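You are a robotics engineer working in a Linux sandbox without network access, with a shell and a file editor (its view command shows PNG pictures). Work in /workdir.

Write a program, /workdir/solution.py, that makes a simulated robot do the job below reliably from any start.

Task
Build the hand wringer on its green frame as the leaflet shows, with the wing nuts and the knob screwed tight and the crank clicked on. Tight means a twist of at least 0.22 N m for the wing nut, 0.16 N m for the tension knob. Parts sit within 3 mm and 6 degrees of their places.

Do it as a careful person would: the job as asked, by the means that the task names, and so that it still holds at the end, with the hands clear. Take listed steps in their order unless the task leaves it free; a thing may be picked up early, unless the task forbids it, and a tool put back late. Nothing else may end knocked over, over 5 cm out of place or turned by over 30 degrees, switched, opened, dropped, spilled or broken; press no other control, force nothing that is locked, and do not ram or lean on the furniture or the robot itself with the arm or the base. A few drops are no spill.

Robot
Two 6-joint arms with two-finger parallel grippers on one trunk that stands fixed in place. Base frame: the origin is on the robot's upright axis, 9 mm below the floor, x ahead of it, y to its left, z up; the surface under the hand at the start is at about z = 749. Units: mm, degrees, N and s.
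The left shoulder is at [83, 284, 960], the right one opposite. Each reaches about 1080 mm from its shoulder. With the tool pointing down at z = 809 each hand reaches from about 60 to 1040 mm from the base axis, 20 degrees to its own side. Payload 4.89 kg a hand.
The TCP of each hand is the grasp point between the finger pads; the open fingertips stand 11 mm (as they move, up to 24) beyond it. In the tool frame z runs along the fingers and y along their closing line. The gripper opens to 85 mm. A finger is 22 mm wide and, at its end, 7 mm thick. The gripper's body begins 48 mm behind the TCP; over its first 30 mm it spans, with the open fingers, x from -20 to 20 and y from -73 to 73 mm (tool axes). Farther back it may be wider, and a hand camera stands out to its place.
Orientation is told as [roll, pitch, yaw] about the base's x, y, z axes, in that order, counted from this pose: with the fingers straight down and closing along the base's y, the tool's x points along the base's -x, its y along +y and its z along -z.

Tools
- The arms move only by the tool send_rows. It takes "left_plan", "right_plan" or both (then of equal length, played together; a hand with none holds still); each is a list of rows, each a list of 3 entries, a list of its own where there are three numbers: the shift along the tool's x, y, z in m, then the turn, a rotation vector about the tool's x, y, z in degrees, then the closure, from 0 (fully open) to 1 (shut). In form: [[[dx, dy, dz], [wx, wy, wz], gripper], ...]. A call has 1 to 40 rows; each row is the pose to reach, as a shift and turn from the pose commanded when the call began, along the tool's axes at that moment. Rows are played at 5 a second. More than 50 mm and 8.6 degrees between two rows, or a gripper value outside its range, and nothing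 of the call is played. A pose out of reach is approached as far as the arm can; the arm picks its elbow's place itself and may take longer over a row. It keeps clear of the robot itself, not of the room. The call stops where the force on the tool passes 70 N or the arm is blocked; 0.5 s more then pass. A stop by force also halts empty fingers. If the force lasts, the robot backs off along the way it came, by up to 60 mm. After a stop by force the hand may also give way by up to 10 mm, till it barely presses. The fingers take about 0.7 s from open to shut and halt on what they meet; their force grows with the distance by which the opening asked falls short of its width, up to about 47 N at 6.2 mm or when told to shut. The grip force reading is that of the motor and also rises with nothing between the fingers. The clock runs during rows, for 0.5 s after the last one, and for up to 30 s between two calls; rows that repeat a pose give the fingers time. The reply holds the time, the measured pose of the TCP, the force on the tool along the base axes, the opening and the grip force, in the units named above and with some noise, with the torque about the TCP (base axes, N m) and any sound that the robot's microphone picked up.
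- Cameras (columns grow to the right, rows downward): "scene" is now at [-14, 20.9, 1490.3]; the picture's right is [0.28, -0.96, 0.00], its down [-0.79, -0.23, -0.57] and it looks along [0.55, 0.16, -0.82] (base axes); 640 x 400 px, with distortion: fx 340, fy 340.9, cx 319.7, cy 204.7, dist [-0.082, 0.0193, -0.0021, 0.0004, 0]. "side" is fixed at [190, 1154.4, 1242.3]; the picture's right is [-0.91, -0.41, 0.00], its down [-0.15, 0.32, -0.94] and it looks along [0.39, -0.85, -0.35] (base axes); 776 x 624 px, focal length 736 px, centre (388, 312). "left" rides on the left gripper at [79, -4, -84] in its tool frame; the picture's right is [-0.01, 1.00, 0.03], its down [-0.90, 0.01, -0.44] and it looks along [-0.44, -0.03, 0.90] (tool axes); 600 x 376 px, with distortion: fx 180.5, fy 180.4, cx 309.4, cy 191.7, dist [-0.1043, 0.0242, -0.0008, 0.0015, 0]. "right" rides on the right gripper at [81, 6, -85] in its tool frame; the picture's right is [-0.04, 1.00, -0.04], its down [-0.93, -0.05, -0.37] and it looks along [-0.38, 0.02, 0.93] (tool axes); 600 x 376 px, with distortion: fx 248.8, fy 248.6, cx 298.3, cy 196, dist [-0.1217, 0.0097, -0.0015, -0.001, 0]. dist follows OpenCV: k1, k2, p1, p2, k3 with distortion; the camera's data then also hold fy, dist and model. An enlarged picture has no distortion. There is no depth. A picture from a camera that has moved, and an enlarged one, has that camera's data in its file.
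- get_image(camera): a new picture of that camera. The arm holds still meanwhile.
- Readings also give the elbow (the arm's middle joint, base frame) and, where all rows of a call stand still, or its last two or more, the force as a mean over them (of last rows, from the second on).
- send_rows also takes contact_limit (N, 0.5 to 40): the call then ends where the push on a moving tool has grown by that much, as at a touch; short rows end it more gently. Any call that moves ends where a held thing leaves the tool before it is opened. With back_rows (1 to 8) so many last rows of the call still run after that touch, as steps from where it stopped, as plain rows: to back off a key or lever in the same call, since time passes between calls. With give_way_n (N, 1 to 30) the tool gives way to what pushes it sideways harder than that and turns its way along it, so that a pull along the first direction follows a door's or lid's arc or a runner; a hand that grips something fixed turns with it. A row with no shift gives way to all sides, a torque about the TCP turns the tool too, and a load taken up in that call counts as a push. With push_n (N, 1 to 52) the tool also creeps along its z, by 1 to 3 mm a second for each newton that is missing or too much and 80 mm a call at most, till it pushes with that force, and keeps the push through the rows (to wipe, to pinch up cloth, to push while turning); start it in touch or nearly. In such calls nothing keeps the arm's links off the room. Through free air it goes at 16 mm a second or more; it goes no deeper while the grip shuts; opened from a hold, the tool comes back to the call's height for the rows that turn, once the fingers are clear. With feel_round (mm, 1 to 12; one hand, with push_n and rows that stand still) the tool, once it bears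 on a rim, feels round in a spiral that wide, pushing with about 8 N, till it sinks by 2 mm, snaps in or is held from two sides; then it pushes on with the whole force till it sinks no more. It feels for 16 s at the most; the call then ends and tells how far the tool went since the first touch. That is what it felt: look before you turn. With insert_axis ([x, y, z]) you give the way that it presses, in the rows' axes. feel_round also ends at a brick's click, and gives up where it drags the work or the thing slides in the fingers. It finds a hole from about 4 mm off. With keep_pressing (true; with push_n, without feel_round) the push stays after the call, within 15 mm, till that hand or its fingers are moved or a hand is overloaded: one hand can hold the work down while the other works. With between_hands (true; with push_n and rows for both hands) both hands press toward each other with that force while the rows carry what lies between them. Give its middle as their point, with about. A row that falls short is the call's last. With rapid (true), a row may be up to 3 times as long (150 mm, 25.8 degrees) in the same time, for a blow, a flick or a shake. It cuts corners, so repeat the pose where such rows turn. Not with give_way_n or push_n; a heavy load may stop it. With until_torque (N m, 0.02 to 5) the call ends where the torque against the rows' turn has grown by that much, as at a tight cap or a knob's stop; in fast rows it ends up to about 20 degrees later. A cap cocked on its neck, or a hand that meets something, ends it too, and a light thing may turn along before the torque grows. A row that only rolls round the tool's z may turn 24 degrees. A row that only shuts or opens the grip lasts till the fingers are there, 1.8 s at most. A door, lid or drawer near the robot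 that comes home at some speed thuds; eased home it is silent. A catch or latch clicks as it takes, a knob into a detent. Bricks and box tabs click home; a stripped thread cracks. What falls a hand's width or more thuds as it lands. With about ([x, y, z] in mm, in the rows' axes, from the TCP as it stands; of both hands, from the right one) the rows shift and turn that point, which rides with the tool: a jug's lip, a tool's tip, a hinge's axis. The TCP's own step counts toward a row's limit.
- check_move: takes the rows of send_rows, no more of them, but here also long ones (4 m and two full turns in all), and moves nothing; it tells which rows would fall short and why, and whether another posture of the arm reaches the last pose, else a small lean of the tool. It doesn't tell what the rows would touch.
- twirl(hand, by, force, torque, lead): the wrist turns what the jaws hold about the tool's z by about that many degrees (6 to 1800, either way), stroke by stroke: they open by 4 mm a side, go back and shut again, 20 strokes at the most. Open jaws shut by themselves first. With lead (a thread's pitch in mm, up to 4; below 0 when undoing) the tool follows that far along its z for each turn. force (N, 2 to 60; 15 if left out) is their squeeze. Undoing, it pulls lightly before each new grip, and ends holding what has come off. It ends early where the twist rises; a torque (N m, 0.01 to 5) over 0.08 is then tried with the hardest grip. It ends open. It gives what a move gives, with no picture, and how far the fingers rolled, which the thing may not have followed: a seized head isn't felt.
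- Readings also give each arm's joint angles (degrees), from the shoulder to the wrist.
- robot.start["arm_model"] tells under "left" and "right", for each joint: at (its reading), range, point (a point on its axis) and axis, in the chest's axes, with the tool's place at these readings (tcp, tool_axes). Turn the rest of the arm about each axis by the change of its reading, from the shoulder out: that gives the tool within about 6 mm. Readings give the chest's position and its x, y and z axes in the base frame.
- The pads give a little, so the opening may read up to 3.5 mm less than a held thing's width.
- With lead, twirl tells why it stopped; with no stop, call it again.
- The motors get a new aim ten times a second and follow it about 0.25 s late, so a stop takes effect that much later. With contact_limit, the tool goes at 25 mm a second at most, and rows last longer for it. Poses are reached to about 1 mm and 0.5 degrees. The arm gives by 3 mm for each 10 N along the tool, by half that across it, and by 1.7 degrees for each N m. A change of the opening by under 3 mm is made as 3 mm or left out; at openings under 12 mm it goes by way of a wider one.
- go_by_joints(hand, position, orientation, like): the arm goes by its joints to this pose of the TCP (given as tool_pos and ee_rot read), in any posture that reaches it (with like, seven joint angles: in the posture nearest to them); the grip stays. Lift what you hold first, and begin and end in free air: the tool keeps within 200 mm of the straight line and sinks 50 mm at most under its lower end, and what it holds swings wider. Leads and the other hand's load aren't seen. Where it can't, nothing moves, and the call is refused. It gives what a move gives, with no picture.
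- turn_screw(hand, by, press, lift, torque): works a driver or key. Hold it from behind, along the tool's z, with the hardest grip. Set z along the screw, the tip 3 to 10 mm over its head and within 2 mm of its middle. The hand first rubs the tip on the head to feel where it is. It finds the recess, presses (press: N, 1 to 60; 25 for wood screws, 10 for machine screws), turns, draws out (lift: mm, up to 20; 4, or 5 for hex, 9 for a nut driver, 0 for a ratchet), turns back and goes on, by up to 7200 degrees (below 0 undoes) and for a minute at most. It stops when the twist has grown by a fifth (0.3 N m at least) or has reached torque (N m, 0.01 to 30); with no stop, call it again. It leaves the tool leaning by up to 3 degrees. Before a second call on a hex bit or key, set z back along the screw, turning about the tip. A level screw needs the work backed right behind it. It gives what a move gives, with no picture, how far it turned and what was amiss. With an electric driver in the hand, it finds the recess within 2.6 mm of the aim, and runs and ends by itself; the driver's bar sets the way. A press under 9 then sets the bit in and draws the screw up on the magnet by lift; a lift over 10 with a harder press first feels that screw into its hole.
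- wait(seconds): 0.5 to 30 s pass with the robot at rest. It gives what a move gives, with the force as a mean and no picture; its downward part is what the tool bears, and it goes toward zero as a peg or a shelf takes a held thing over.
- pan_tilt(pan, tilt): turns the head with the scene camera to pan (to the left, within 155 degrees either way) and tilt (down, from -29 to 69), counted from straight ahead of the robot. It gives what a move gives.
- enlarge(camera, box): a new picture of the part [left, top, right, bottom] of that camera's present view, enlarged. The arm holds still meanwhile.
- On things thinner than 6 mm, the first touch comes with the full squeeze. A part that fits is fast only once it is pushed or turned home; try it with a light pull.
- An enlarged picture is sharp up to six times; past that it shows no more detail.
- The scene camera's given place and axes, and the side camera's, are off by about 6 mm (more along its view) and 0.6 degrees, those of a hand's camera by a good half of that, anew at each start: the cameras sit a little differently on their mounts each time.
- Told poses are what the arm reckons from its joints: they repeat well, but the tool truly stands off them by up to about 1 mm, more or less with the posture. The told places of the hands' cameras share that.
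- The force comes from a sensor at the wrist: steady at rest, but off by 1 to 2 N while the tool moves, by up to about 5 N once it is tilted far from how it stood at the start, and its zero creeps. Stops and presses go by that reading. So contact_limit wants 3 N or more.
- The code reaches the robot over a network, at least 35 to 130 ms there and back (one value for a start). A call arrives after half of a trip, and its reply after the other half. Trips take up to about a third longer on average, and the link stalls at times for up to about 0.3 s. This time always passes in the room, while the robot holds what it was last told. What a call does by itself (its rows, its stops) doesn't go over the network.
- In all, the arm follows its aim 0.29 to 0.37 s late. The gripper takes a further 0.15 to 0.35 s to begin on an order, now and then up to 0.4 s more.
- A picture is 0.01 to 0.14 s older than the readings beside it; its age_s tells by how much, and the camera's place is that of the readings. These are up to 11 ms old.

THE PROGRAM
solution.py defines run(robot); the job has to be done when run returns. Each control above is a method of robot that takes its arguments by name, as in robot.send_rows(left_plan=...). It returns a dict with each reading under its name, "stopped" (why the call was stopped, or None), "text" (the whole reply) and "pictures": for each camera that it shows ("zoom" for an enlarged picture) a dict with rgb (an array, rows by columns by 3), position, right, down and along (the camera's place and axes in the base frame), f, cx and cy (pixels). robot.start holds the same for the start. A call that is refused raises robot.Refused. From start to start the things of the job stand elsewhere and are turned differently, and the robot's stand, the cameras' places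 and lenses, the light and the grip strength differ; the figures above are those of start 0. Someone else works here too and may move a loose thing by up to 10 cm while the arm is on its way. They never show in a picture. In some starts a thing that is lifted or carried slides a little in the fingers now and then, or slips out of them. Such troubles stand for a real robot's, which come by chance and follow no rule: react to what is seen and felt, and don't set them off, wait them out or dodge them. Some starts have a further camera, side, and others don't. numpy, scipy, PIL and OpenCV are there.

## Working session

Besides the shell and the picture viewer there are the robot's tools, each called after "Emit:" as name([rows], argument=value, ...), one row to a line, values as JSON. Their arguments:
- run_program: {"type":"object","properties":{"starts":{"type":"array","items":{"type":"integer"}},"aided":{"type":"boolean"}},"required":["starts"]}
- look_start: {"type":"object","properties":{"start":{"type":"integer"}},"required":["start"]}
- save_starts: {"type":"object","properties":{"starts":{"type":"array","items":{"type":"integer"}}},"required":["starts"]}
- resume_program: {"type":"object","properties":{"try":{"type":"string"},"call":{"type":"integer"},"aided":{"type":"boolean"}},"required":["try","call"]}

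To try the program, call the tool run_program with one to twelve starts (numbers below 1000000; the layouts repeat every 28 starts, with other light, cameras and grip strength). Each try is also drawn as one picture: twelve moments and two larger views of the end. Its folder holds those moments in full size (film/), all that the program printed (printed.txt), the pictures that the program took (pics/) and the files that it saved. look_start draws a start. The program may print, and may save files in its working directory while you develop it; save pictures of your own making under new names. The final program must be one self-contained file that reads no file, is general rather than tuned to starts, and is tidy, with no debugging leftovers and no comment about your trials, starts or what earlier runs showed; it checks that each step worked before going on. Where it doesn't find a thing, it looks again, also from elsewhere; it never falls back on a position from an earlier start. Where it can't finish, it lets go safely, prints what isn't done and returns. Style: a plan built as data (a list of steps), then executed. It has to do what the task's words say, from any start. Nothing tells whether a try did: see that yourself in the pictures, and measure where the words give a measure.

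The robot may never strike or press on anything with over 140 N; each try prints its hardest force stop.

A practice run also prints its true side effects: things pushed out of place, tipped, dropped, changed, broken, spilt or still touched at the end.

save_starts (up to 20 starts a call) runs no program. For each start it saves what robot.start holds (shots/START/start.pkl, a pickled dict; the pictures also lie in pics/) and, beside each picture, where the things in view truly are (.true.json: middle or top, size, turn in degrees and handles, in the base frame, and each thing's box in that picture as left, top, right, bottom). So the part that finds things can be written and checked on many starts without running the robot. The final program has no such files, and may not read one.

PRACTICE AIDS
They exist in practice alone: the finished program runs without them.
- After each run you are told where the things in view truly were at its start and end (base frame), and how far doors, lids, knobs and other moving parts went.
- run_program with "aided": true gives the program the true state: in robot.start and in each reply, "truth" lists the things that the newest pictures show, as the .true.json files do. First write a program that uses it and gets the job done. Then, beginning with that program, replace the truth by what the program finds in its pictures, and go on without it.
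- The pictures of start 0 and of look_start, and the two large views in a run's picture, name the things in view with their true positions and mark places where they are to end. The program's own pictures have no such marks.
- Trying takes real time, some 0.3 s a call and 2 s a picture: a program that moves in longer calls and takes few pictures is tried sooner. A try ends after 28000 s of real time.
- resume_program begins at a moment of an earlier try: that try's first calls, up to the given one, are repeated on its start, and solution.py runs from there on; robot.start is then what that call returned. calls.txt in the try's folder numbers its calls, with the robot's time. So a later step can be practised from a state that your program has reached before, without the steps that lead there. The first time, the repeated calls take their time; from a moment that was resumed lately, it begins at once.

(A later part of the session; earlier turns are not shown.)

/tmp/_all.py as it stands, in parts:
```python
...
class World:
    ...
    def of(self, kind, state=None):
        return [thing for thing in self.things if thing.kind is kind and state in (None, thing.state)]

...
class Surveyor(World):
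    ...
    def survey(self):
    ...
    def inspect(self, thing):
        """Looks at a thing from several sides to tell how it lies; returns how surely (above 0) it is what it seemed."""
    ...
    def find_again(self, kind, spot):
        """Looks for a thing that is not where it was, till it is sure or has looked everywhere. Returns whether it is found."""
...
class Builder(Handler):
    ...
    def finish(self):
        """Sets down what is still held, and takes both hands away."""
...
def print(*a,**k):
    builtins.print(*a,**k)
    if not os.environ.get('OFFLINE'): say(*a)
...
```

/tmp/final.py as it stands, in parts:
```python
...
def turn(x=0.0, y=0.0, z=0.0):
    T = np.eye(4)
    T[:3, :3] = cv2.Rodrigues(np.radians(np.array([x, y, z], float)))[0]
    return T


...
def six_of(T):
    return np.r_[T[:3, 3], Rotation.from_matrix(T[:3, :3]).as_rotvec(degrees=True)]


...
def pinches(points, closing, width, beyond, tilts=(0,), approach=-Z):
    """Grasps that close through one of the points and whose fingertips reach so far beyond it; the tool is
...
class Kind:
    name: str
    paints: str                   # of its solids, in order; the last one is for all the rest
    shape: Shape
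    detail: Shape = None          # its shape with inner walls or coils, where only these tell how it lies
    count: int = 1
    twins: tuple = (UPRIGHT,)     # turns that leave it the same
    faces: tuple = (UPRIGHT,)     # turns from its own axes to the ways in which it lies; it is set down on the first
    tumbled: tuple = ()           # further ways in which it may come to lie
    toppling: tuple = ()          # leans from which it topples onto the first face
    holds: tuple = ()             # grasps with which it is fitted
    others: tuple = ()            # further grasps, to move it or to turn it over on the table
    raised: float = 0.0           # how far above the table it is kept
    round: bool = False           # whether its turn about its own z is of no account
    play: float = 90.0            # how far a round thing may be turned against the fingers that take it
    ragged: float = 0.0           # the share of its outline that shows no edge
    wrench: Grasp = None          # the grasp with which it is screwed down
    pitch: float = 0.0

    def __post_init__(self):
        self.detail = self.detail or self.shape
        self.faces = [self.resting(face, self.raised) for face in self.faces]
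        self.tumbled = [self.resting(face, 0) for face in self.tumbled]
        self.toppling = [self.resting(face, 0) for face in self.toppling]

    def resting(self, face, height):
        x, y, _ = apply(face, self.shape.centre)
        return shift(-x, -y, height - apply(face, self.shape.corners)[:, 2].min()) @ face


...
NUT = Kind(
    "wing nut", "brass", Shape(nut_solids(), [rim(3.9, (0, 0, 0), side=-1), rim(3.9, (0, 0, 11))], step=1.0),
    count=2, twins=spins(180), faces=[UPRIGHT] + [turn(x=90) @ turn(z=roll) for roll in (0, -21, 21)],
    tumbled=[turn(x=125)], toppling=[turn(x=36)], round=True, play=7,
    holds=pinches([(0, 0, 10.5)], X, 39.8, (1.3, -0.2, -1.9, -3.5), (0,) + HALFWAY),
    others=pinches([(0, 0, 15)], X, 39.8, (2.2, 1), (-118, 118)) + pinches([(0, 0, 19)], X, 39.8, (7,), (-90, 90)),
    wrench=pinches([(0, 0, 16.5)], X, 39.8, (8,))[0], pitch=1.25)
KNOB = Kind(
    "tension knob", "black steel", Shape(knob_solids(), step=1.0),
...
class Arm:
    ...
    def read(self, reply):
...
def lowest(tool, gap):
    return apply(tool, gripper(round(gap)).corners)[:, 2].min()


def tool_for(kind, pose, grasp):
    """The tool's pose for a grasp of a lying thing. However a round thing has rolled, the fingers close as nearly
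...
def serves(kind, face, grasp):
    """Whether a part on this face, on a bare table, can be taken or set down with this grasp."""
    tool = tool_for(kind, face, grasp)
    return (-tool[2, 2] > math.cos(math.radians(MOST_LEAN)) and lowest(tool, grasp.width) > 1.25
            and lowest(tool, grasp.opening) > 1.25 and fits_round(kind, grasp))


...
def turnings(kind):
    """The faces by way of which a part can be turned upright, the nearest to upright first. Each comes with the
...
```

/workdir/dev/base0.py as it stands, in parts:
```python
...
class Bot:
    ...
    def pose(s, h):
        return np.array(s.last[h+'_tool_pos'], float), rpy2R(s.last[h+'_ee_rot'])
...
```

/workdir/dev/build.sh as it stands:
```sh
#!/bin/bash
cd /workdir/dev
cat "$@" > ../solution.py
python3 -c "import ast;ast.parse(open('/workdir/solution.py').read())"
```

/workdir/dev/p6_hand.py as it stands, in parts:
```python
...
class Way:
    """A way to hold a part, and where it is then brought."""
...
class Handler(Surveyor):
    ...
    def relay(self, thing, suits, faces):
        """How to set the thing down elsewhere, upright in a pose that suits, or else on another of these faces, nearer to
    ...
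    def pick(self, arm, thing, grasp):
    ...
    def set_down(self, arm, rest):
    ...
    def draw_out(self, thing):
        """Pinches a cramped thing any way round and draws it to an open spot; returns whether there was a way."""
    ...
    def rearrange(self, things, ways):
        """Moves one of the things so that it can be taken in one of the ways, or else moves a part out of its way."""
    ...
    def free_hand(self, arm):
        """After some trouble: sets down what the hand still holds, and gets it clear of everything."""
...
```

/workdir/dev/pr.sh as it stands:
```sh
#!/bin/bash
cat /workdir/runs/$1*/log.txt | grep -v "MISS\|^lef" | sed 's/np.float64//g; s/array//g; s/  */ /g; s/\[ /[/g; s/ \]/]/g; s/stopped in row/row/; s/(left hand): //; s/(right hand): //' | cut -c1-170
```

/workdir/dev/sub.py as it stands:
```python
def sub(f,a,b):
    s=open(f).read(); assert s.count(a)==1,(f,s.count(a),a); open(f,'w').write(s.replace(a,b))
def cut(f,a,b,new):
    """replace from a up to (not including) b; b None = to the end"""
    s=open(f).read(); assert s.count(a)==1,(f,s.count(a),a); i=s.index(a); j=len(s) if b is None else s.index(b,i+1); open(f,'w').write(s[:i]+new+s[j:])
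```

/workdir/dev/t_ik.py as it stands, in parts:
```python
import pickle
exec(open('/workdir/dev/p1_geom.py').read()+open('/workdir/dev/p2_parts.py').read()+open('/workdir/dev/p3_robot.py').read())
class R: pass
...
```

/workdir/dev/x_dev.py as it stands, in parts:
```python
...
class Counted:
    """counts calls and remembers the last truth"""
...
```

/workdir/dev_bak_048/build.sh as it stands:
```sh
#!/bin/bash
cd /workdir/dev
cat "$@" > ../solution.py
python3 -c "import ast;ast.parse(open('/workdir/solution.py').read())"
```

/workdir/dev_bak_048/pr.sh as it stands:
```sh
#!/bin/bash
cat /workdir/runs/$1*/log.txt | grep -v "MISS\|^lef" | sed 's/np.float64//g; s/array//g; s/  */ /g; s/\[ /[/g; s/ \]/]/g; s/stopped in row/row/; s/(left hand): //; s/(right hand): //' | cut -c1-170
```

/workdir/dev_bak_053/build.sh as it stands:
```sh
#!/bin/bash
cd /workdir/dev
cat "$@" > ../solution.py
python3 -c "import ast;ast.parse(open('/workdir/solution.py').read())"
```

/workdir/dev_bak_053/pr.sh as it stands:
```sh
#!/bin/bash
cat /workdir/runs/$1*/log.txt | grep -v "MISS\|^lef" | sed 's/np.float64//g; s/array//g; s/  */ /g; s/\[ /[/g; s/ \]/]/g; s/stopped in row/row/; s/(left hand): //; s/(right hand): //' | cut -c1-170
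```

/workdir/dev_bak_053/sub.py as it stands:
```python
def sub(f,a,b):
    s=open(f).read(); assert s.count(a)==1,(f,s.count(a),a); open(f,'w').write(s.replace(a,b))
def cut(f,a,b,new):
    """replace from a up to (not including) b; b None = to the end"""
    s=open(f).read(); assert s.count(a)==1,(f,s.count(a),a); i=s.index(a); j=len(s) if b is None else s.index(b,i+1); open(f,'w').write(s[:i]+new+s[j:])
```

```bash
cd /workdir/dev; PYTHONPATH=. python3 - <<'EOF'
from sub import *
sub('p2_parts.py','''    tumbled=[turn(x=125)], toppling=[turn(x=36)], round=True, play=7,''','''    tumbled=[turn(x=125), turn(x=180)], toppling=[turn(x=36), turn(x=155)], round=True, play=7,''')
sub('p2_parts.py','''pinches([(0, 0, 19)], X, 39.8, (7,), (-90, 90)),
''','''pinches([(0, 0, 19)], X, 39.8, (7,), (-90, 90))
    + pinches([(0, 0, 15)], X, 39.8, (2.2,), (-168, 168)),
''')
sub('p2_parts.py','# leans from which it topples onto the first face','# leans from which it topples onto the first face, or toward it')
EOF
python3 strip.py /tmp/final.py; cat > /tmp/tt.py <<'EOF'
import sys
exec(open(sys.argv[1]).read())
ti=lambda g:round(math.degrees(math.atan2(g.pose[1,2],-g.pose[2,2])))
for f,s,t in turnings(NUT): print(round(six_of(f)[3]),sorted({ti(g) for g in s}),sorted({ti(g) for g in t}))
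for f in NUT.faces+NUT.tumbled: print(' serves',six_of(f)[3:].round(),sorted({(ti(g),round(float(lowest(tool_for(NUT,f,g),g.width)),1)) for g in NUT.others if serves(NUT,f,g)}))
EOF
python3 /tmp/tt.py ../final_v3.py; echo; python3 /tmp/tt.py /tmp/final.py; grep -n "def refine_lying" -A22 p4_see.py; grep -n "def lying" -A12 p4_see.py
```

```text
unknown set()
unused set() set()
2426 lines; over 140: []
0 [-53, -45, -37, 0, 37, 45, 53] []
36 [-90, -53, -45, -37, 0] []
90 [-118, -90, -53, -45, -37] [-90, -53, -45, -37, 37, 45, 53]
125 [-118] [-118]
 serves [0. 0. 0.] []
 serves [90.  0.  0.] [(-118, 1.9), (-118, 3.0), (-90, 2.0)]
 serves [ 89.  16. -16.] [(-118, 1.9), (-118, 2.9), (-90, 2.0)]
 serves [ 89. -16.  16.] [(-118, 1.9), (-118, 2.9), (-90, 2.0)]
 serves [125.   0.   0.] [(-118, 1.6), (-118, 2.8)]

0 [-53, -45, -37, 0, 37, 45, 53] []
36 [-90, -53, -45, -37, 0] []
155 [-168] []
90 [-118, -90, -53, -45, -37] [-90, -53, -45, -37, 37, 45, 53]
180 [-168, 168] [-168]
125 [-118] [-118]
 serves [0. 0. 0.] []
 serves [90.  0.  0.] [(-118, 1.9), (-118, 3.0), (-90, 2.0)]
 serves [ 89.  16. -16.] [(-118, 1.9), (-118, 2.9), (-90, 2.0)]
 serves [ 89. -16.  16.] [(-118, 1.9), (-118, 2.9), (-90, 2.0)]
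 serves [125.   0.   0.] [(-118, 1.6), (-118, 2.8)]
 serves [180.   0.   0.] [(-168, 1.9), (168, 1.9)]
165:def refine_lying(pictures, kind, pose, reaches, screens, shake=False):
166-    """Fits a thing that lies on the table; a round one on its side may also have rolled."""
167-    spin = 0.05 if kind is SPRING else 8
168-    if kind.round and abs(pose[2, 2]) < 0.7:
169-        spread, axes = (5, 5, 0.6, spin, 0.05, 8), turn(z=heading(pose[:3, 2]))
170-    else:
171-        spread, axes = (5, 5, 0.3, 0.05, 0.05, spin), upright(pose)
172-    return refine(pictures, kind.shape, pose, spread, reaches, screens, axes, shake)
173-
174-
175-def rate(views, kind, pose):
176-    """How well the views bear out that the thing is there."""
177-    scores, shares = np.array([view.match(kind, [pose], 2.0)[0][::2] for view in views]).T
178-    weights = np.array([view.quality(apply(pose, kind.shape.centre)) for view in views]) * shares
179-    return min(1, shares.sum() / 0.8) * (scores @ weights) / (shares @ weights + 1e-6)
180-
181-
182-def overlap(shape, pose, other, other_pose):
183-    middle = apply(inv(other_pose) @ pose, [shape.solids[0].mean(0)])
184-    return other.depth(middle)[0] > -2 or distance(shape, pose, other, other_pose, 1) < -3
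185-
186-
187-def sightings(views, kind, faces, screens, most):
155:def lying(kind, faces, spot, level):
156-    """The poses, all round, in which a thing may lie at the spot."""
157-    poses = []
158-    for face in faces:
159-        alike = sum(abs((face @ twin @ inv(face))[2, 2] - 1) < 1e-6 for twin in kind.twins)
160-        count = math.ceil(360 / alike / np.clip(400 / kind.shape.radius, 4, 15))
161-        poses += [shift(*spot, level) @ turn(z=k * 360 / alike / count) @ face for k in range(count)]
162-    return [pose for pose in poses if kind not in FACING or abs(heading(pose[:3, 0])) < 35]
163-
164-
165-def refine_lying(pictures, kind, pose, reaches, screens, shake=False):
166-    """Fits a thing that lies on the table; a round one on its side may also have rolled."""
167-    spin = 0.05 if kind is SPRING else 8
```

```bash
cd /workdir/dev; tail -30 x_dev.py; cat > x_flip.py <<'EOF'

# ---- experiment: a nut is brought onto its wing tips, and the program has to stand it up again
def _truth(w):
    return [(t.get('middle'), t.get('turn')) for t in w.arms[0].reply.get('truth',[]) if 'nut' in str(t.get('name',t))]
def run(robot):
    w=Builder(Counting(robot) if 'Counting' in globals() else robot); w.survey()
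    for k in range(2):
        try:
            nut=[t for t in w.of(NUT,'loose') if t.pose[2,2]<0.9][0]
            face=[f for f in turnings(NUT) if abs(six_of(f[0])[3]-125)<2]
            for _ in range(2):
                move=w.relay(nut,None,face) or w.relay(nut,None,[f for f in turnings(NUT) if abs(six_of(f[0])[3]-90)<2])
                way,nut.pose,rest=move
                w.pick(way.arm,nut,way.grasp); w.set_down(way.arm,rest); w.inspect(nut)
                print('FLIP tilt after set',round(math.degrees(math.acos(nut.pose[2,2]))))
                if nut.pose[2,2]<-0.4: break
            others=[t for t in w.things if t is not nut]
            w.draw_out(nut)
            for n in range(7):
                nut=[t for t in w.things if t not in others][0]
                print('FLIP tilt',n,round(math.degrees(math.acos(np.clip(nut.pose[2,2],-1,1)))),w.arms[0].reply['clock'])
                if nut.pose[2,2]>0.99: break
                try: w.rearrange([nut],[Way(0,a,g) for a in w.arms for g in NUT.holds[:2]])
                except Trouble as e:
                    print('FLIP trouble',e)
                    for a in w.arms: w.free_hand(a)
                    if nut.state=='lost': w.things.remove(nut); w.find_again(NUT,nut.centre)
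        except Exception as e:
            import traceback; print('FLIP ended',traceback.format_exc()[-400:])
            for a in w.arms: w.free_hand(a)
    w.finish()
EOF
```

```text
    class Fake:
        def __getattr__(s,k): return getattr(robot,k)
    f=Fake(); f.start=pickle.load(open(f'/workdir/shots/{start}/start.pkl','rb'))
    w=(cls or Builder)(f); w.robot=robot; w.area=st['area']
    K={k.name:k for k in globals().values() if isinstance(k,Kind)}
    w.things=[Thing(K[n],p,s) for n,p,s in st['things']]; w.frame=[t for t in w.things if t.kind is FRAME][0]
    rep=robot.wait(seconds=0.5)
    for a,(m,tm,c,l,v,aim,doubt) in zip(w.arms,st['arms']):
        a.robot=robot; a.mount,a.told_mount,a.closure=m,tm,c; a.read(rep); a.aim,a.doubt=aim,doubt
        a.view=Picture(v,np.eye(4))
        if l: a.load=Load(w.things[l[0]],Grasp(l[1],l[2]),l[3])
    return w
def side(w,pts,name,cam='side',margin=20,items=()):
    v=Picture(w.robot.get_image(camera=cam)['pictures'][cam]) if not hasattr(w,'_v'+cam) else getattr(w,'_v'+cam)
    setattr(w,'_v'+cam,v)
    dbg(name,Picture(enlarged(w.robot,cam,v,pts,margin)),items)
KEPT=[]
def pdict(p): return dict(rgb=p.rgb,f=p.f[0],fy=p.f[1],cx=p.centre[0],cy=p.centre[1],dist=p.dist,pose=p.pose,tool=p.tool)
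def keep(cam,p,**more): KEPT.append(dict(pdict(p),cam=cam,**more))
def inspected(w,views,thing,guess):
    ims=[]
    for v in views:
        p=v.source; uv=p.project(thing.corners); c=(uv.min(0)+uv.max(0))/2; h=max(np.ptp(uv,axis=0).max()/2*1.5,30); s=150/h
        im=draw(p,[(thing.kind.shape,thing.pose)],s,False); M=np.float32([[1,0,150-(c[0]+.5)*s],[0,1,150-(c[1]+.5)*s]])
        ims.append(cv2.warpAffine(im,M,(300,300))[::-1,::-1])
    Image.fromarray(np.hstack(ims)).save(f'd{_n[0]:03d}_inspect_{thing.kind.name.replace(" ","_")}.jpg',quality=90)
    with open('inspect.pkl','ab') as f: pickle.dump(dict(n=w.robot._n,kind=thing.kind.name,guess=guess,after=thing.pose,pics=[pdict(v.source) for v in views],truth=w.robot._truth,things=[(t.kind.name,t.pose,t.state) for t in w.things if t is not thing]),f)
def dbg_guides(w,pictures,thing,pose):
    Image.fromarray(np.hstack([cv2.resize(draw(p,[(thing.kind.shape,pose)]),(450,282),interpolation=cv2.INTER_AREA) for p in pictures])).save(f'd{_n[0]:03d}_guides_{thing.kind.name.replace(" ","_")}.jpg',quality=90)
    with open('guides.pkl','ab') as f: pickle.dump(dict(n=w.robot._n,kind=thing.kind.name,guess=thing.pose,after=pose,pics=[pdict(p) for p in pictures],truth=w.robot._truth,things=[(t.kind.name,t.pose,t.state) for t in w.things if t is not thing]),f)
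```

```bash
cd /workdir/dev; grep -n "def run\|_run\|^class \|_truth" -A3 x_dev.py | cut -c1-200 | head -60
```

```text
17:    with open('cases.pkl','ab') as f: pickle.dump(dict(what=what,n=w.robot._n,arm=arm.name,gap=arm.gap,cam=p.pose,tool=p.tool,kind=thing.kind.name,before=before,after=after,truth=w.robot._truth,thi
18-def draw(p, items, scale=1, rot=True):
19-    im=cv2.resize(p.rgb,None,fx=scale,fy=scale,interpolation=cv2.INTER_CUBIC).copy()
20-    for shape,T in items:
--
30:class Counted:
31-    """counts calls and remembers the last truth"""
32:    def __init__(s,robot,n=0): s._r=robot; s._n=n; s.start=robot.start; s.Refused=robot.Refused; s._truth=None; s._clock=0
33-    def __getattr__(s,k):
34-        f=getattr(s._r,k)
35-        def call(**a):
--
38:            if r.get('truth') and k in ('enlarge','get_image'): s._truth=r['truth']
39-            if r.get('heard'): say('  HEARD',s._n,r['heard'])
40-            return r
41-        return call
--
44:    T=getattr(w.robot,'_truth',None)
45-    if isinstance(T,dict): T=T.get('things')
46-    c=apply(pose,thing.kind.shape.corners); c=(c.min(0)+c.max(0))/2
47-    d=[np.array(t['centre'])-c for t in T or [] if t.get('name')==thing.kind.name and 'centre' in t]
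--
84:    with open('inspect.pkl','ab') as f: pickle.dump(dict(n=w.robot._n,kind=thing.kind.name,guess=guess,after=thing.pose,pics=[pdict(v.source) for v in views],truth=w.robot._truth,things=[(t.kind.na
85-def dbg_guides(w,pictures,thing,pose):
86-    Image.fromarray(np.hstack([cv2.resize(draw(p,[(thing.kind.shape,pose)]),(450,282),interpolation=cv2.INTER_AREA) for p in pictures])).save(f'd{_n[0]:03d}_guides_{thing.kind.name.replace(" ","_")
87:    with open('guides.pkl','ab') as f: pickle.dump(dict(n=w.robot._n,kind=thing.kind.name,guess=thing.pose,after=pose,pics=[pdict(p) for p in pictures],truth=w.robot._truth,things=[(t.kind.name,t.p
```

```bash
cd /workdir/dev; grep -n "^def run" -A18 p7_job.py; sed -i "s/Counting(robot) if 'Counting' in globals() else robot/Counted(robot)/" x_flip.py; ./build.sh $(cat PARTS) x_dev.py x_flip.py; tail -3 ../solution.py
```

```text
448:def run(robot):
449-    robot = Counted(robot)      # dev
450-    builder, steps = Builder(robot), list(PLAN)
451-    try:
452-        builder.survey()
453-        surveyed(builder)      # dev
454-        while steps and builder.perform(steps[0]):
455-            say("DONE", steps[0].kind.name, robot._n, robot._clock, round(time.time() - T0), round(time.process_time()))
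456-            save_state(builder, len(steps))      # dev
457-            steps.pop(0)
458-    except Exception as trouble:
459-        print("Looking round: %s." % trouble)
460-    builder.finish()
461-    print("Not finished: %s." % ", ".join(step.kind.name for step in steps) if steps else "The wringer is built.")
            import traceback; print('FLIP ended',traceback.format_exc()[-400:])
            for a in w.arms: w.free_hand(a)
    w.finish()
```

Emit:
run_program(starts=[319,324,325,326], aided=true)

```text
start 319: the program ran to its end; ended at 126 s after 47 calls; force stops 0; side effects: none; picture: runs/054_start319/film.png
truly, at the start (base frame, mm): drip pan middle [479.0, 221.0, 756.0], turned 97.0 degrees; pale bearing block middle [479.0, -209.0, 756.0], turned -58.0 degrees; dark bearing block middle [495.0, 352.0, 762.0], turned 132.0 degrees; coil spring middle [685.0, 180.0, 759.0], turned -8.0 degrees; feed board middle [595.0, -114.0, 751.0], turned 7.0 degrees; pale bearing block middle [391.0, 77.0, 756.0], turned -42.0 degrees; dark bearing block middle [478.0, 34.0, 762.0], turned 115.0 degrees; coil spring middle [471.0, -307.0, 759.0], turned 14.0 degrees; feed board middle [619.0, -193.0, 751.0], turned 5.0 degrees; grey roller middle [559.0, 596.0, 776.0], turned 79.0 degrees; white roller middle [562.0, 677.0, 776.0], turned 78.0 degrees; pressure bar middle [623.0, 443.0, 751.0], turned -171.0 degrees; top bridge middle [364.0, 245.0, 755.0], turned -86.0 degrees; gear guard middle [448.0, 459.0, 799.0], turned -159.0 degrees; wing nut middle [357.0, 424.0, 754.0], turned -106.0 degrees; wing nut middle [545.0, 188.0, 753.0], turned 115.0 degrees
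truly, at the end (base frame, mm): drip pan middle [479.0, 221.0, 756.0], turned 97.0 degrees; pale bearing block middle [479.0, -209.0, 756.0], turned -58.0 degrees; dark bearing block middle [495.0, 352.0, 762.0], turned 132.0 degrees; coil spring middle [685.0, 180.0, 759.0], turned -8.0 degrees; feed board middle [595.0, -114.0, 751.0], turned 7.0 degrees; pale bearing block middle [391.0, 77.0, 756.0], turned -42.0 degrees; dark bearing block middle [478.0, 34.0, 762.0], turned 115.0 degrees; coil spring middle [471.0, -307.0, 759.0], turned 14.0 degrees; feed board middle [619.0, -193.0, 751.0], turned 5.0 degrees; grey roller middle [559.0, 596.0, 776.0], turned 79.0 degrees; white roller middle [562.0, 677.0, 776.0], turned 78.0 degrees; pressure bar middle [623.0, 443.0, 751.0], turned -171.0 degrees; top bridge middle [364.0, 245.0, 755.0], turned -86.0 degrees; gear guard middle [448.0, 459.0, 799.0], turned -159.0 degrees; wing nut middle [357.0, 424.0, 754.0], turned -106.0 degrees; wing nut middle [545.0, 188.0, 753.0], turned 115.0 degrees
FLIP ended Traceback (most recent call last):
  File "solution.py", line 2582, in run
    way,nut.pose,rest=move
    ^^^^^^^^^^^^^^^^^
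TypeError: cannot unpack non-iterable NoneType object

FLIP ended Traceback (most recent call last):
  File "solution.py", line 2582, in run
    way,nut.pose,rest=move
    ^^^^^^^^^^^^^^^^^
TypeError: cannot unpack non-iterable NoneType object

start 324: the program ran to its end; ended at 157 s after 60 calls; force stops 0; side effects: none; picture: runs/054_start324/film.png
truly, at the start (base frame, mm): drip pan middle [378.0, 194.0, 744.0], turned -85.0 degrees; pale bearing block middle [419.0, 35.0, 745.0], turned 5.0 degrees; dark bearing block middle [227.0, 467.0, 750.0], turned 92.0 degrees; coil spring middle [276.0, -124.0, 747.0], turned -35.0 degrees; feed board middle [531.0, -154.0, 739.0], turned 17.0 degrees; pale bearing block middle [399.0, -19.0, 745.0], turned -170.0 degrees; dark bearing block middle [469.0, 362.0, 750.0], turned 13.0 degrees; coil spring middle [299.0, -76.0, 747.0], turned -68.0 degrees; feed board middle [499.0, -271.0, 739.0], turned 4.0 degrees; grey roller middle [521.0, 466.0, 764.0], turned 103.0 degrees; white roller middle [493.0, 542.0, 764.0], turned 103.0 degrees; pressure bar middle [312.0, 700.0, 739.0], turned 179.0 degrees; top bridge middle [292.0, 107.0, 743.0], turned -90.0 degrees; gear guard middle [251.0, 336.0, 787.0], turned -31.0 degrees; wing nut middle [576.0, 32.0, 742.0], turned 90.0 degrees; wing nut middle [461.0, -341.0, 742.0], turned 118.0 degrees
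truly, at the end (base frame, mm): drip pan middle [378.0, 194.0, 744.0], turned -85.0 degrees; pale bearing block middle [419.0, 35.0, 745.0], turned 5.0 degrees; dark bearing block middle [227.0, 467.0, 750.0], turned 92.0 degrees; coil spring middle [276.0, -124.0, 747.0], turned -35.0 degrees; feed board middle [531.0, -154.0, 739.0], turned 17.0 degrees; pale bearing block middle [399.0, -19.0, 745.0], turned -170.0 degrees; dark bearing block middle [469.0, 362.0, 750.0], turned 13.0 degrees; coil spring middle [299.0, -76.0, 747.0], turned -68.0 degrees; feed board middle [499.0, -271.0, 739.0], turned 4.0 degrees; grey roller middle [521.0, 466.0, 764.0], turned 103.0 degrees; white roller middle [493.0, 542.0, 764.0], turned 103.0 degrees; pressure bar middle [312.0, 700.0, 739.0], turned 179.0 degrees; top bridge middle [292.0, 107.0, 743.0], turned -90.0 degrees; gear guard middle [251.0, 336.0, 787.0], turned -31.0 degrees; wing nut middle [576.0, 32.0, 742.0], turned 90.0 degrees; wing nut middle [461.0, -341.0, 742.0], turned 118.0 degrees
FLIP ended Traceback (most recent call last):
  File "solution.py", line 2582, in run
    way,nut.pose,rest=move
    ^^^^^^^^^^^^^^^^^
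TypeError: cannot unpack non-iterable NoneType object

FLIP ended Traceback (most recent call last):
  File "solution.py", line 2582, in run
    way,nut.pose,rest=move
    ^^^^^^^^^^^^^^^^^
TypeError: cannot unpack non-iterable NoneType object

start 325: the program ran to its end; ended at 127 s after 47 calls; force stops 0; side effects: none; picture: runs/054_start325/film.png
truly, at the start (base frame, mm): drip pan middle [462.0, 112.0, 747.0], turned -92.0 degrees; pale bearing block middle [522.0, 159.0, 747.0], turned -61.0 degrees; dark bearing block middle [609.0, -74.0, 753.0], turned -107.0 degrees; coil spring middle [533.0, 111.0, 750.0], turned -159.0 degrees; feed board middle [584.0, -284.0, 742.0], turned -14.0 degrees; pale bearing block middle [363.0, -369.0, 747.0], turned -61.0 degrees; dark bearing block middle [448.0, -120.0, 753.0], turned -106.0 degrees; coil spring middle [323.0, -170.0, 750.0], turned -35.0 degrees; feed board middle [623.0, 365.0, 742.0], turned -175.0 degrees; grey roller middle [489.0, 475.0, 767.0], turned 97.0 degrees; white roller middle [469.0, 554.0, 767.0], turned 97.0 degrees; pressure bar middle [556.0, -359.0, 742.0], turned 172.0 degrees; top bridge middle [380.0, 162.0, 746.0], turned -91.0 degrees; gear guard middle [500.0, 276.0, 790.0], turned 159.0 degrees; wing nut middle [668.0, 166.0, 745.0], turned 146.0 degrees; wing nut middle [676.0, 5.0, 745.0], turned -10.0 degrees
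truly, at the end (base frame, mm): drip pan middle [462.0, 112.0, 747.0], turned -92.0 degrees; pale bearing block middle [522.0, 159.0, 747.0], turned -61.0 degrees; dark bearing block middle [609.0, -74.0, 753.0], turned -107.0 degrees; coil spring middle [533.0, 111.0, 750.0], turned -159.0 degrees; feed board middle [584.0, -284.0, 742.0], turned -14.0 degrees; pale bearing block middle [363.0, -369.0, 747.0], turned -61.0 degrees; dark bearing block middle [448.0, -120.0, 753.0], turned -106.0 degrees; coil spring middle [323.0, -170.0, 750.0], turned -35.0 degrees; feed board middle [623.0, 365.0, 742.0], turned -175.0 degrees; grey roller middle [489.0, 475.0, 767.0], turned 97.0 degrees; white roller middle [469.0, 554.0, 767.0], turned 97.0 degrees; pressure bar middle [556.0, -359.0, 742.0], turned 172.0 degrees; top bridge middle [380.0, 162.0, 746.0], turned -91.0 degrees; gear guard middle [500.0, 276.0, 790.0], turned 159.0 degrees; wing nut middle [668.0, 166.0, 745.0], turned 146.0 degrees; wing nut middle [676.0, 5.0, 745.0], turned -10.0 degrees
FLIP ended Traceback (most recent call last):
  File "solution.py", line 2582, in run
    way,nut.pose,rest=move
    ^^^^^^^^^^^^^^^^^
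TypeError: cannot unpack non-iterable NoneType object

FLIP ended Traceback (most recent call last):
  File "solution.py", line 2582, in run
    way,nut.pose,rest=move
    ^^^^^^^^^^^^^^^^^
TypeError: cannot unpack non-iterable NoneType object

start 326: the program ran to its end; ended at 538 s after 214 calls; force stops 0; side effects: none; picture: runs/054_start326/film.png
truly, at the start (base frame, mm): drip pan middle [435.0, 230.0, 749.0], turned -84.0 degrees; pale bearing block middle [457.0, -78.0, 749.0], turned -62.0 degrees; dark bearing block middle [340.0, 44.0, 755.0], turned 95.0 degrees; coil spring middle [351.0, 444.0, 752.0], turned -160.0 degrees; feed board middle [609.0, -119.0, 744.0], turned -3.0 degrees; pale bearing block middle [364.0, -45.0, 749.0], turned 21.0 degrees; dark bearing block middle [707.0, 6.0, 755.0], turned -138.0 degrees; coil spring middle [490.0, 92.0, 752.0], turned 122.0 degrees; feed board middle [617.0, -244.0, 744.0], turned 170.0 degrees; grey roller middle [643.0, 623.0, 768.0], turned 111.0 degrees; white roller middle [605.0, 694.0, 768.0], turned 111.0 degrees; pressure bar middle [732.0, 398.0, 744.0], turned 12.0 degrees; top bridge middle [344.0, 229.0, 748.0], turned -87.0 degrees; gear guard middle [474.0, 457.0, 792.0], turned 152.0 degrees; wing nut middle [445.0, -249.0, 747.0], turned -152.0 degrees; wing nut middle [417.0, 564.0, 747.0], turned 49.0 degrees
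truly, at the end (base frame, mm): drip pan middle [435.0, 230.0, 749.0], turned -84.0 degrees; pale bearing block middle [721.0, 274.0, 749.0], turned -90.0 degrees; dark bearing block middle [340.0, 44.0, 755.0], turned 95.0 degrees; coil spring middle [351.0, 444.0, 752.0], turned -160.0 degrees; feed board middle [609.0, -119.0, 744.0], turned -3.0 degrees; pale bearing block middle [364.0, -45.0, 749.0], turned 21.0 degrees; dark bearing block middle [707.0, 6.0, 755.0], turned -138.0 degrees; coil spring middle [490.0, 92.0, 752.0], turned 122.0 degrees; feed board middle [617.0, -244.0, 744.0], turned 170.0 degrees; grey roller middle [643.0, 623.0, 768.0], turned 111.0 degrees; white roller middle [605.0, 694.0, 768.0], turned 111.0 degrees; pressure bar middle [732.0, 398.0, 744.0], turned 12.0 degrees; top bridge middle [344.0, 229.0, 748.0], turned -87.0 degrees; gear guard middle [474.0, 457.0, 792.0], turned 152.0 degrees; wing nut middle [601.0, 54.0, 749.0], turned -174.0 degrees; wing nut middle [660.0, 494.0, 749.0], turned -157.0 degrees
FLIP tilt after set 125
FLIP tilt 0 125 237.1
FLIP tilt 1 125 266.2
FLIP trouble the wing nut has to be taken in another way
FLIP tilt 2 125 280.9
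FLIP tilt 3 91 334.2
FLIP tilt 4 0 344.5
FLIP tilt after set 125
FLIP tilt 0 90 486.1
FLIP tilt 1 0 524.2
```

```bash
cd /workdir/dev; cat > x_flip.py <<'EOF'

# ---- experiment: a nut is brought onto its wing tips, and the program has to stand it up again
_rough=rough_grasps; FORCE=[0]
def rough_grasps(thing):
    return [g for g in _rough(thing) if not FORCE[0] or (abs(g.pose[0,1])<0.2 and (thing.pose@g.pose)[2,2]<-0.99)]
def run(robot):
    w=Builder(Counted(robot)); w.survey()
    def tilt(t): return round(math.degrees(math.acos(np.clip(t.pose[2,2],-1,1))))
    for k in range(4):
        try:
            for _ in range(4):
                moves=[(t,m) for t in sorted(w.of(NUT,'loose'),key=lambda t:-tilt(t)) for a in ((125,) if tilt(t)>60 else (90,))
                       for m in [w.relay(t,None,[(f[0],f[1],()) for f in turnings(NUT) if abs(six_of(f[0])[3]-a)<2])] if m]
                if not moves:
                    w.draw_out(w.of(NUT,'loose')[0]); continue
                nut,(way,pose,rest)=moves[0]; nut.pose=pose
                w.pick(way.arm,nut,way.grasp); w.set_down(way.arm,rest); w.inspect(nut)
                if nut.pose[2,2]<-0.4: break
            others=[t for t in w.things if t is not nut]; log=[tilt(nut),'draw']
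            FORCE[0]=1
            try: w.draw_out(nut)
            finally: FORCE[0]=0
            for n in range(7):
                nut=[t for t in w.things if t not in others][0]
                log.append(tilt(nut))
                if nut.pose[2,2]>0.99: break
                try: w.rearrange([nut],[Way(0,a,g) for a in w.arms for g in NUT.holds[:2]])
                except Trouble as e:
                    log.append(str(e))
                    for a in w.arms: w.free_hand(a)
                    if nut.state=='lost': w.things.remove(nut); w.find_again(NUT,nut.centre)
            print('FLIP',log,w.arms[0].reply['clock'])
        except Exception as e:
            print('FLIP ended',repr(e))
            for a in w.arms: w.free_hand(a)
            for t in w.of(NUT,'lost'): w.things.remove(t); w.find_again(NUT,t.centre)
    w.finish()
EOF
./build.sh $(cat PARTS) x_dev.py x_flip.py
```

```text
(no output)
```

Emit:
run_program(starts=[319,326], aided=true)

```text
start 319: the program ran to its end; ended at 226 s after 50 calls; force stops 0; side effects: none; picture: runs/055_start319/film.png
truly, at the start (base frame, mm): drip pan middle [479.0, 221.0, 756.0], turned 97.0 degrees; pale bearing block middle [479.0, -209.0, 756.0], turned -58.0 degrees; dark bearing block middle [495.0, 352.0, 762.0], turned 132.0 degrees; coil spring middle [685.0, 180.0, 759.0], turned -8.0 degrees; feed board middle [595.0, -114.0, 751.0], turned 7.0 degrees; pale bearing block middle [391.0, 77.0, 756.0], turned -42.0 degrees; dark bearing block middle [478.0, 34.0, 762.0], turned 115.0 degrees; coil spring middle [471.0, -307.0, 759.0], turned 14.0 degrees; feed board middle [619.0, -193.0, 751.0], turned 5.0 degrees; grey roller middle [559.0, 596.0, 776.0], turned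 79.0 degrees; white roller middle [562.0, 677.0, 776.0], turned 78.0 degrees; pressure bar middle [623.0, 443.0, 751.0], turned -171.0 degrees; top bridge middle [364.0, 245.0, 755.0], turned -86.0 degrees; gear guard middle [448.0, 459.0, 799.0], turned -159.0 degrees; wing nut middle [357.0, 424.0, 754.0], turned -106.0 degrees; wing nut middle [545.0, 188.0, 753.0], turned 115.0 degrees
truly, at the end (base frame, mm): drip pan middle [479.0, 221.0, 756.0], turned 97.0 degrees; pale bearing block middle [479.0, -209.0, 756.0], turned -58.0 degrees; dark bearing block middle [495.0, 352.0, 762.0], turned 132.0 degrees; coil spring middle [685.0, 180.0, 759.0], turned -8.0 degrees; feed board middle [595.0, -114.0, 751.0], turned 7.0 degrees; pale bearing block middle [391.0, 77.0, 756.0], turned -42.0 degrees; dark bearing block middle [478.0, 34.0, 762.0], turned 115.0 degrees; coil spring middle [471.0, -307.0, 759.0], turned 14.0 degrees; feed board middle [619.0, -193.0, 751.0], turned 5.0 degrees; grey roller middle [559.0, 596.0, 776.0], turned 79.0 degrees; white roller middle [562.0, 677.0, 776.0], turned 78.0 degrees; pressure bar middle [623.0, 443.0, 751.0], turned -171.0 degrees; top bridge middle [364.0, 245.0, 755.0], turned -86.0 degrees; gear guard middle [448.0, 459.0, 799.0], turned -159.0 degrees; wing nut middle [357.0, 424.0, 754.0], turned -106.0 degrees; wing nut middle [545.0, 188.0, 753.0], turned 115.0 degrees
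FLIP ended UnboundLocalError("cannot access local variable 'nut' where it is not associated with a value")
FLIP ended UnboundLocalError("cannot access local variable 'nut' where it is not associated with a value")
FLIP ended UnboundLocalError("cannot access local variable 'nut' where it is not associated with a value")
FLIP ended UnboundLocalError("cannot access local variable 'nut' where it is not associated with a value")

start 326: the program crashed; ended at 892 s after 348 calls; force stops 0; side effects: none; picture: runs/055_start326/film.png
truly, at the start (base frame, mm): drip pan middle [435.0, 230.0, 749.0], turned -84.0 degrees; pale bearing block middle [457.0, -78.0, 749.0], turned -62.0 degrees; dark bearing block middle [340.0, 44.0, 755.0], turned 95.0 degrees; coil spring middle [351.0, 444.0, 752.0], turned -160.0 degrees; feed board middle [609.0, -119.0, 744.0], turned -3.0 degrees; pale bearing block middle [364.0, -45.0, 749.0], turned 21.0 degrees; dark bearing block middle [707.0, 6.0, 755.0], turned -138.0 degrees; coil spring middle [490.0, 92.0, 752.0], turned 122.0 degrees; feed board middle [617.0, -244.0, 744.0], turned 170.0 degrees; grey roller middle [643.0, 623.0, 768.0], turned 111.0 degrees; white roller middle [605.0, 694.0, 768.0], turned 111.0 degrees; pressure bar middle [732.0, 398.0, 744.0], turned 12.0 degrees; top bridge middle [344.0, 229.0, 748.0], turned -87.0 degrees; gear guard middle [474.0, 457.0, 792.0], turned 152.0 degrees; wing nut middle [445.0, -249.0, 747.0], turned -152.0 degrees; wing nut middle [417.0, 564.0, 747.0], turned 49.0 degrees
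truly, at the end (base frame, mm): drip pan middle [435.0, 230.0, 749.0], turned -84.0 degrees; pale bearing block middle [721.0, 274.0, 749.0], turned -90.0 degrees; dark bearing block middle [340.0, 44.0, 755.0], turned 95.0 degrees; coil spring middle [351.0, 444.0, 752.0], turned -160.0 degrees; feed board middle [609.0, -119.0, 744.0], turned -3.0 degrees; pale bearing block middle [364.0, -45.0, 749.0], turned 21.0 degrees; dark bearing block middle [707.0, 6.0, 755.0], turned -138.0 degrees; coil spring middle [490.0, 92.0, 752.0], turned 122.0 degrees; feed board middle [617.0, -244.0, 744.0], turned 170.0 degrees; grey roller middle [643.0, 623.0, 768.0], turned 111.0 degrees; white roller middle [605.0, 694.0, 768.0], turned 111.0 degrees; pressure bar middle [732.0, 398.0, 744.0], turned 12.0 degrees; top bridge middle [344.0, 229.0, 748.0], turned -87.0 degrees; gear guard middle [474.0, 457.0, 792.0], turned 152.0 degrees; wing nut middle [473.0, -173.0, 746.0], turned 7.0 degrees; wing nut middle [868.0, 471.0, 746.0], turned 16.0 degrees
ommanded pose is now the measured one', 90, 'stopped in row 3 (left hand): the arm was blocked (hand on something outside); the commanded pose is now the measured one', 90, 'stopped in row 4 (left hand): the arm was blocked (hand on something outside); the commanded pose is now the measured one'] 781.5
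FLIP ended Trouble('stopped in row 2 (left hand): the arm was blocked (hand on something outside); the commanded pose is now the measured one')
Traceback (most recent call last):
  File "solution.py", line 2584, in run
    w.draw_out(w.of(NUT,'loose')[0]); continue
    ~~~~~~~~~~^^^^^^^^^^^^^^^^^^^^^^
  File "solution.py", line 1938, in draw_out
    arm.retreat(70)
    ~~~~~~~~~~~^^^^
  File "solution.py", line 846, in retreat
    self.follow(poses[:2] + list(itertools.takewhile(self.posture, poses[2:])), settle=1)
    ~~~~~~~~~~~^^^^^^^^^^^^^^^^^^^^^^^^^^^^^^^^^^^^^^^^^^^^^^^^^^^^^^^^^^^^^^^^^^^^^^^^^^
  File "solution.py", line 806, in follow
    if self.halted(stops):
       ~~~~~~~~~~~^^^^^^^
  File "solution.py", line 786, in halted
    raise Trouble(stopped)
<run_path>.Trouble: stopped in row 2 (left hand): the arm was blocked (hand on something outside); the commanded pose is now the measured one

During handling of the above exception, another exception occurred:

Traceback (most recent call last):
  File "solution.py", line 2605, in run
    for t in w.of(NUT,'lost'): w.things.remove(t); w.find_again(NUT,t.centre)
                                                   ~~~~~~~~~~~~^^^^^^^^^^^^^^
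  File "solution.py", line 1572, in find_again
    sureness = self.inspect(thing)
  File "solution.py", line 1530, in inspect
    for arm in self.round_trip(thing, 3, thing):
               ~~~~~~~~~~~~~~~^^^^^^^^^^^^^^^^^
  File "solution.py", line 1521, in round_trip
    self.go(arm, tool, FULL_GAP)
    ~~~~~~~^^^^^^^^^^^^^^^^^^^^^
  File "solution.py", line 1298, in go
    arm.follow(way, gap if roomy else None, settle=2)
    ~~~~~~~~~~^^^^^^^^^^^^^^^^^^^^^^^^^^^^^^^^^^^^^^^
  File "solution.py", line 806, in follow
    if self.halted(stops):
       ~~~~~~~~~~~^^^^^^^
  File "solution.py", line 786, in halted
    raise Trouble(stopped)
<run_path>.Trouble: stopped in row 8 (left hand): the arm was blocked; the commanded pose is now the measured one
```

```bash
cd /workdir/dev; grep FLIP ../runs/055_start326/printed.txt | sed 's/; the commanded pose is now the measured one//g' | cut -c1-500; ./pr.sh 055_start326 | grep -v "best pose\|sightings" | tail -42 | cut -c1-190; grep -n "def clearance" -A30 p5_world.py
```

```text
FLIP [125, 'draw', 90, 90, 0] 272.9
FLIP [125, 'draw', 90, 0] 454.3
FLIP [90, 'draw', 90, 'stopped in row 15 (left hand): the arm was blocked', 90, 'stopped in row 4 (left hand): the arm was blocked', 90, 'stopped in row 3 (left hand): the arm was blocked', 90, 'stopped in row 4 (left hand): the arm was blocked', 90, 'stopped in row 4 (left hand): the arm was blocked (hand on something outside)', 90, 'stopped in row 3 (left hand): the arm was blocked (hand on something outside)', 90, 'stopped in row 4 (left hand): the arm was blocked (hand on something outside)'
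FLIP ended Trouble('stopped in row 2 (left hand): the arm was blocked (hand on something outside)')
 in hand [0.79, 0.79, 0.79, 0.79, 0.79, 0.79] 0.94 [-0.58 0.1 0.63 0.04 0.17 -0.08 0.07] TRUE[-1. -0.7 0.6]
 set down [-0.13 0.35 0.21 -0.01 0.2 -6.68] [-0.4 0.6 0.7]
 let go 53.4 [-0.5 0.5 0.7] None
 locate wing nut left 0.99 [-0.38 0.4 0.36 0. 0.01 -6.57]
FLIP [125, 'draw', 90, 0] 454.3
 locate wing nut right 0.97 [0.43 0.3 0.23 -0. -0. -0.06]
 grip False 40.2 39.8 [-0.37 -0.22 -0.63 -0.1 -0.39 -0.12] [-2.4 -0.2 2.2]
 locate wing nut right 0.96 [-0.03 -0.13 -0.02 -0. 0.02 0.84]
 in hand [0.77, 0.65, 0.77, 0.77, 0.76, 0.78] 0.89 [-1.35 -0.04 2.36 0.16 3.3 0.4 0.25] TRUE[-0.3 -1.8 2.1]
 set down [0.41 -1.04 -0.31 0.2 0.09 0.53] [-3.1 0.5 5.]
 let go 53.4 [-2.9 0.1 2.9] None
 inspect wing nut 0.93 0.73 [598.09 53.17 745.96] [0.33 0.94 -0.] TRUE[-0. -0.1 0.]
draw out wing nut right 21.54 3.15 18 16.87 [-120. -100.]
 locate wing nut right 0.91 [-0.17 -0.75 -0.46 0.15 0.43 3.53]
 inspect wing nut 0.92 0.75 [476.2 -48.14 746.22] [0.34 0.94 0.] TRUE[0.1 0.4 -0.2]
draw out wing nut left 17.85 2.78 14 0.55 [120. 40.]
 locate wing nut left 0.94 [-0.31 0.13 0.18 0.01 0. -0.22]
 inspect wing nut 0.93 0.73 [780.89 535.75 748.33] [0. -0. 1.] TRUE[0.1 0.2 0.7]
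 locate wing nut left 0.95 [-0.15 0.02 0.21 -0.01 -0. -0.21]
 grip False 40.2 39.8 [0. 0.25 -0.24 0.18 0.09 -0.21] [0. -0.2 1.]
 locate wing nut left 0.93 [-0.22 -0.14 0.17 -0.03 -0.01 -0.05]
 in hand [0.85, 0.86, 0.85, 0.85, 0.86, 0.86] 0.95 [-0.05 0.26 -0.19 0.03 0.02 0.14 -0.05] TRUE[-2.8 2.9 0.]
 set down [0.25 0.32 0.02 0.15 -0.04 -0.45] [-0.5 -0.1 0.8]
 let go 53.4 [-0.6 -0.1 0.6] None
 inspect wing nut 0.93 0.76 [664.42 497.24 746.] [-0.34 0.94 -0.] TRUE[-3.5 2.4 -0.]
draw out wing nut left 21.54 3.15 12 17.07 [100. 40.]
 locate wing nut left 0.9 [0.01 0.17 -0.07 0.01 -0.03 0.38]
 inspect wing nut 0.91 0.76 [766.18 537.18 746.02] [-0.33 0.95 0.] TRUE[-3.4 2.6 -0.]
relay wing nut left 39.8 13.0 4.53 [661.28 494.57 737.45] [0. 0. 1.]
relay wing nut left 39.8 13.0 4.53 [661.28 494.57 737.45] [0. 0. 1.]
relay wing nut left 39.8 13.0 4.53 [661.28 494.57 737.45] [0. 0. 1.]
relay wing nut left 39.8 13.0 4.53 [661.28 494.57 737.45] [0. 0. 1.]
relay wing nut left 39.8 13.0 4.53 [661.28 494.57 737.45] [0. 0. 1.]
relay wing nut left 39.8 13.0 4.53 [661.28 494.57 737.45] [0. 0. 1.]
relay wing nut left 39.8 13.0 4.53 [661.28 494.57 737.45] [0. 0. 1.]
FLIP [90, 'draw', 90, 'row 15 the arm was blocked; the commanded pose is now the measured one', 90, 'stopped in row 4 (left hand): the arm was blocked; the commanded pose
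draw out wing nut right 21.31 3.13 14 18.02 [0. -120.]
 locate wing nut right 0.9 [-0.08 -0.08 -0.43 0.07 0.17 -4.12]
 inspect wing nut 0.93 0.74 [472.53 -173.08 746.09] [0.33 0.94 0.02] TRUE[-0.2 0.7 0.]
draw out wing nut left 27.91 4.79 70 18.07 [-160. -560.]
 locate wing nut left 0.93 [0.17 -0.42 -0.16 -0.04 0.15 0.07]
FLIP ended Trouble('row 2 the arm was blocked (hand on something outside); the commanded pose is now the measured one')
83:    def clearance(self, arm, tool, gap, load=None, skip=(), limit=25.0, floor=True):
84-        """How far the hand, its arm and its load keep from everything, up to the limit; None if out of reach."""
85-        posture = arm.posture(tool)
86-        if posture is None:
87-            return None
88-        links = posture[2]
89-        bodies = [(gripper(round(gap)), tool)] + ([(load.thing.kind.shape, tool @ load.pose)] if load else [])
90-        if floor:
91-            limit = min(limit, min(apply(T, s.corners)[:, 2].min() for s, T in bodies) - self.table + 1)
92-        limit = min(limit, links[:, 2].min() - self.LINK_RADIUS - self.table)
93-        for thing in self.things:
94-            if thing.state != "held" and thing not in skip and not (load and thing is load.thing):
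95-                for shape, pose in bodies:
96-                    limit = distance(shape, pose, thing.kind.shape, thing.pose, limit)
97-                near = links[np.linalg.norm(links - thing.centre, axis=1) < thing.kind.shape.radius + 80]
98-                if len(near):
99-                    skin = apply(thing.pose, thing.kind.shape.skin[::3])
100-                    limit = min(limit, np.linalg.norm(near[:, None] - skin, axis=2).min() - self.LINK_RADIUS,
101-                                -thing.kind.shape.depth(apply(inv(thing.pose), near)).max() + 25)
102-        return limit
103-
104-    def is_clear(self, arm, tools, gap, margin, **more):
105-        for tool in tools:
106-            room = self.clearance(arm, tool, gap, limit=margin, **more)
107-            if room is None or room < margin:
108-                return False
109-        return True
110-
111-    def sweep(self, arm, A, B, height):
112-        """Up from A to the height, across to over B and down; the wrist keeps away from its stop."""
113-        (lean_a, yaw_a), (lean_b, yaw_b) = lean_and_yaw(A), lean_and_yaw(B)
```

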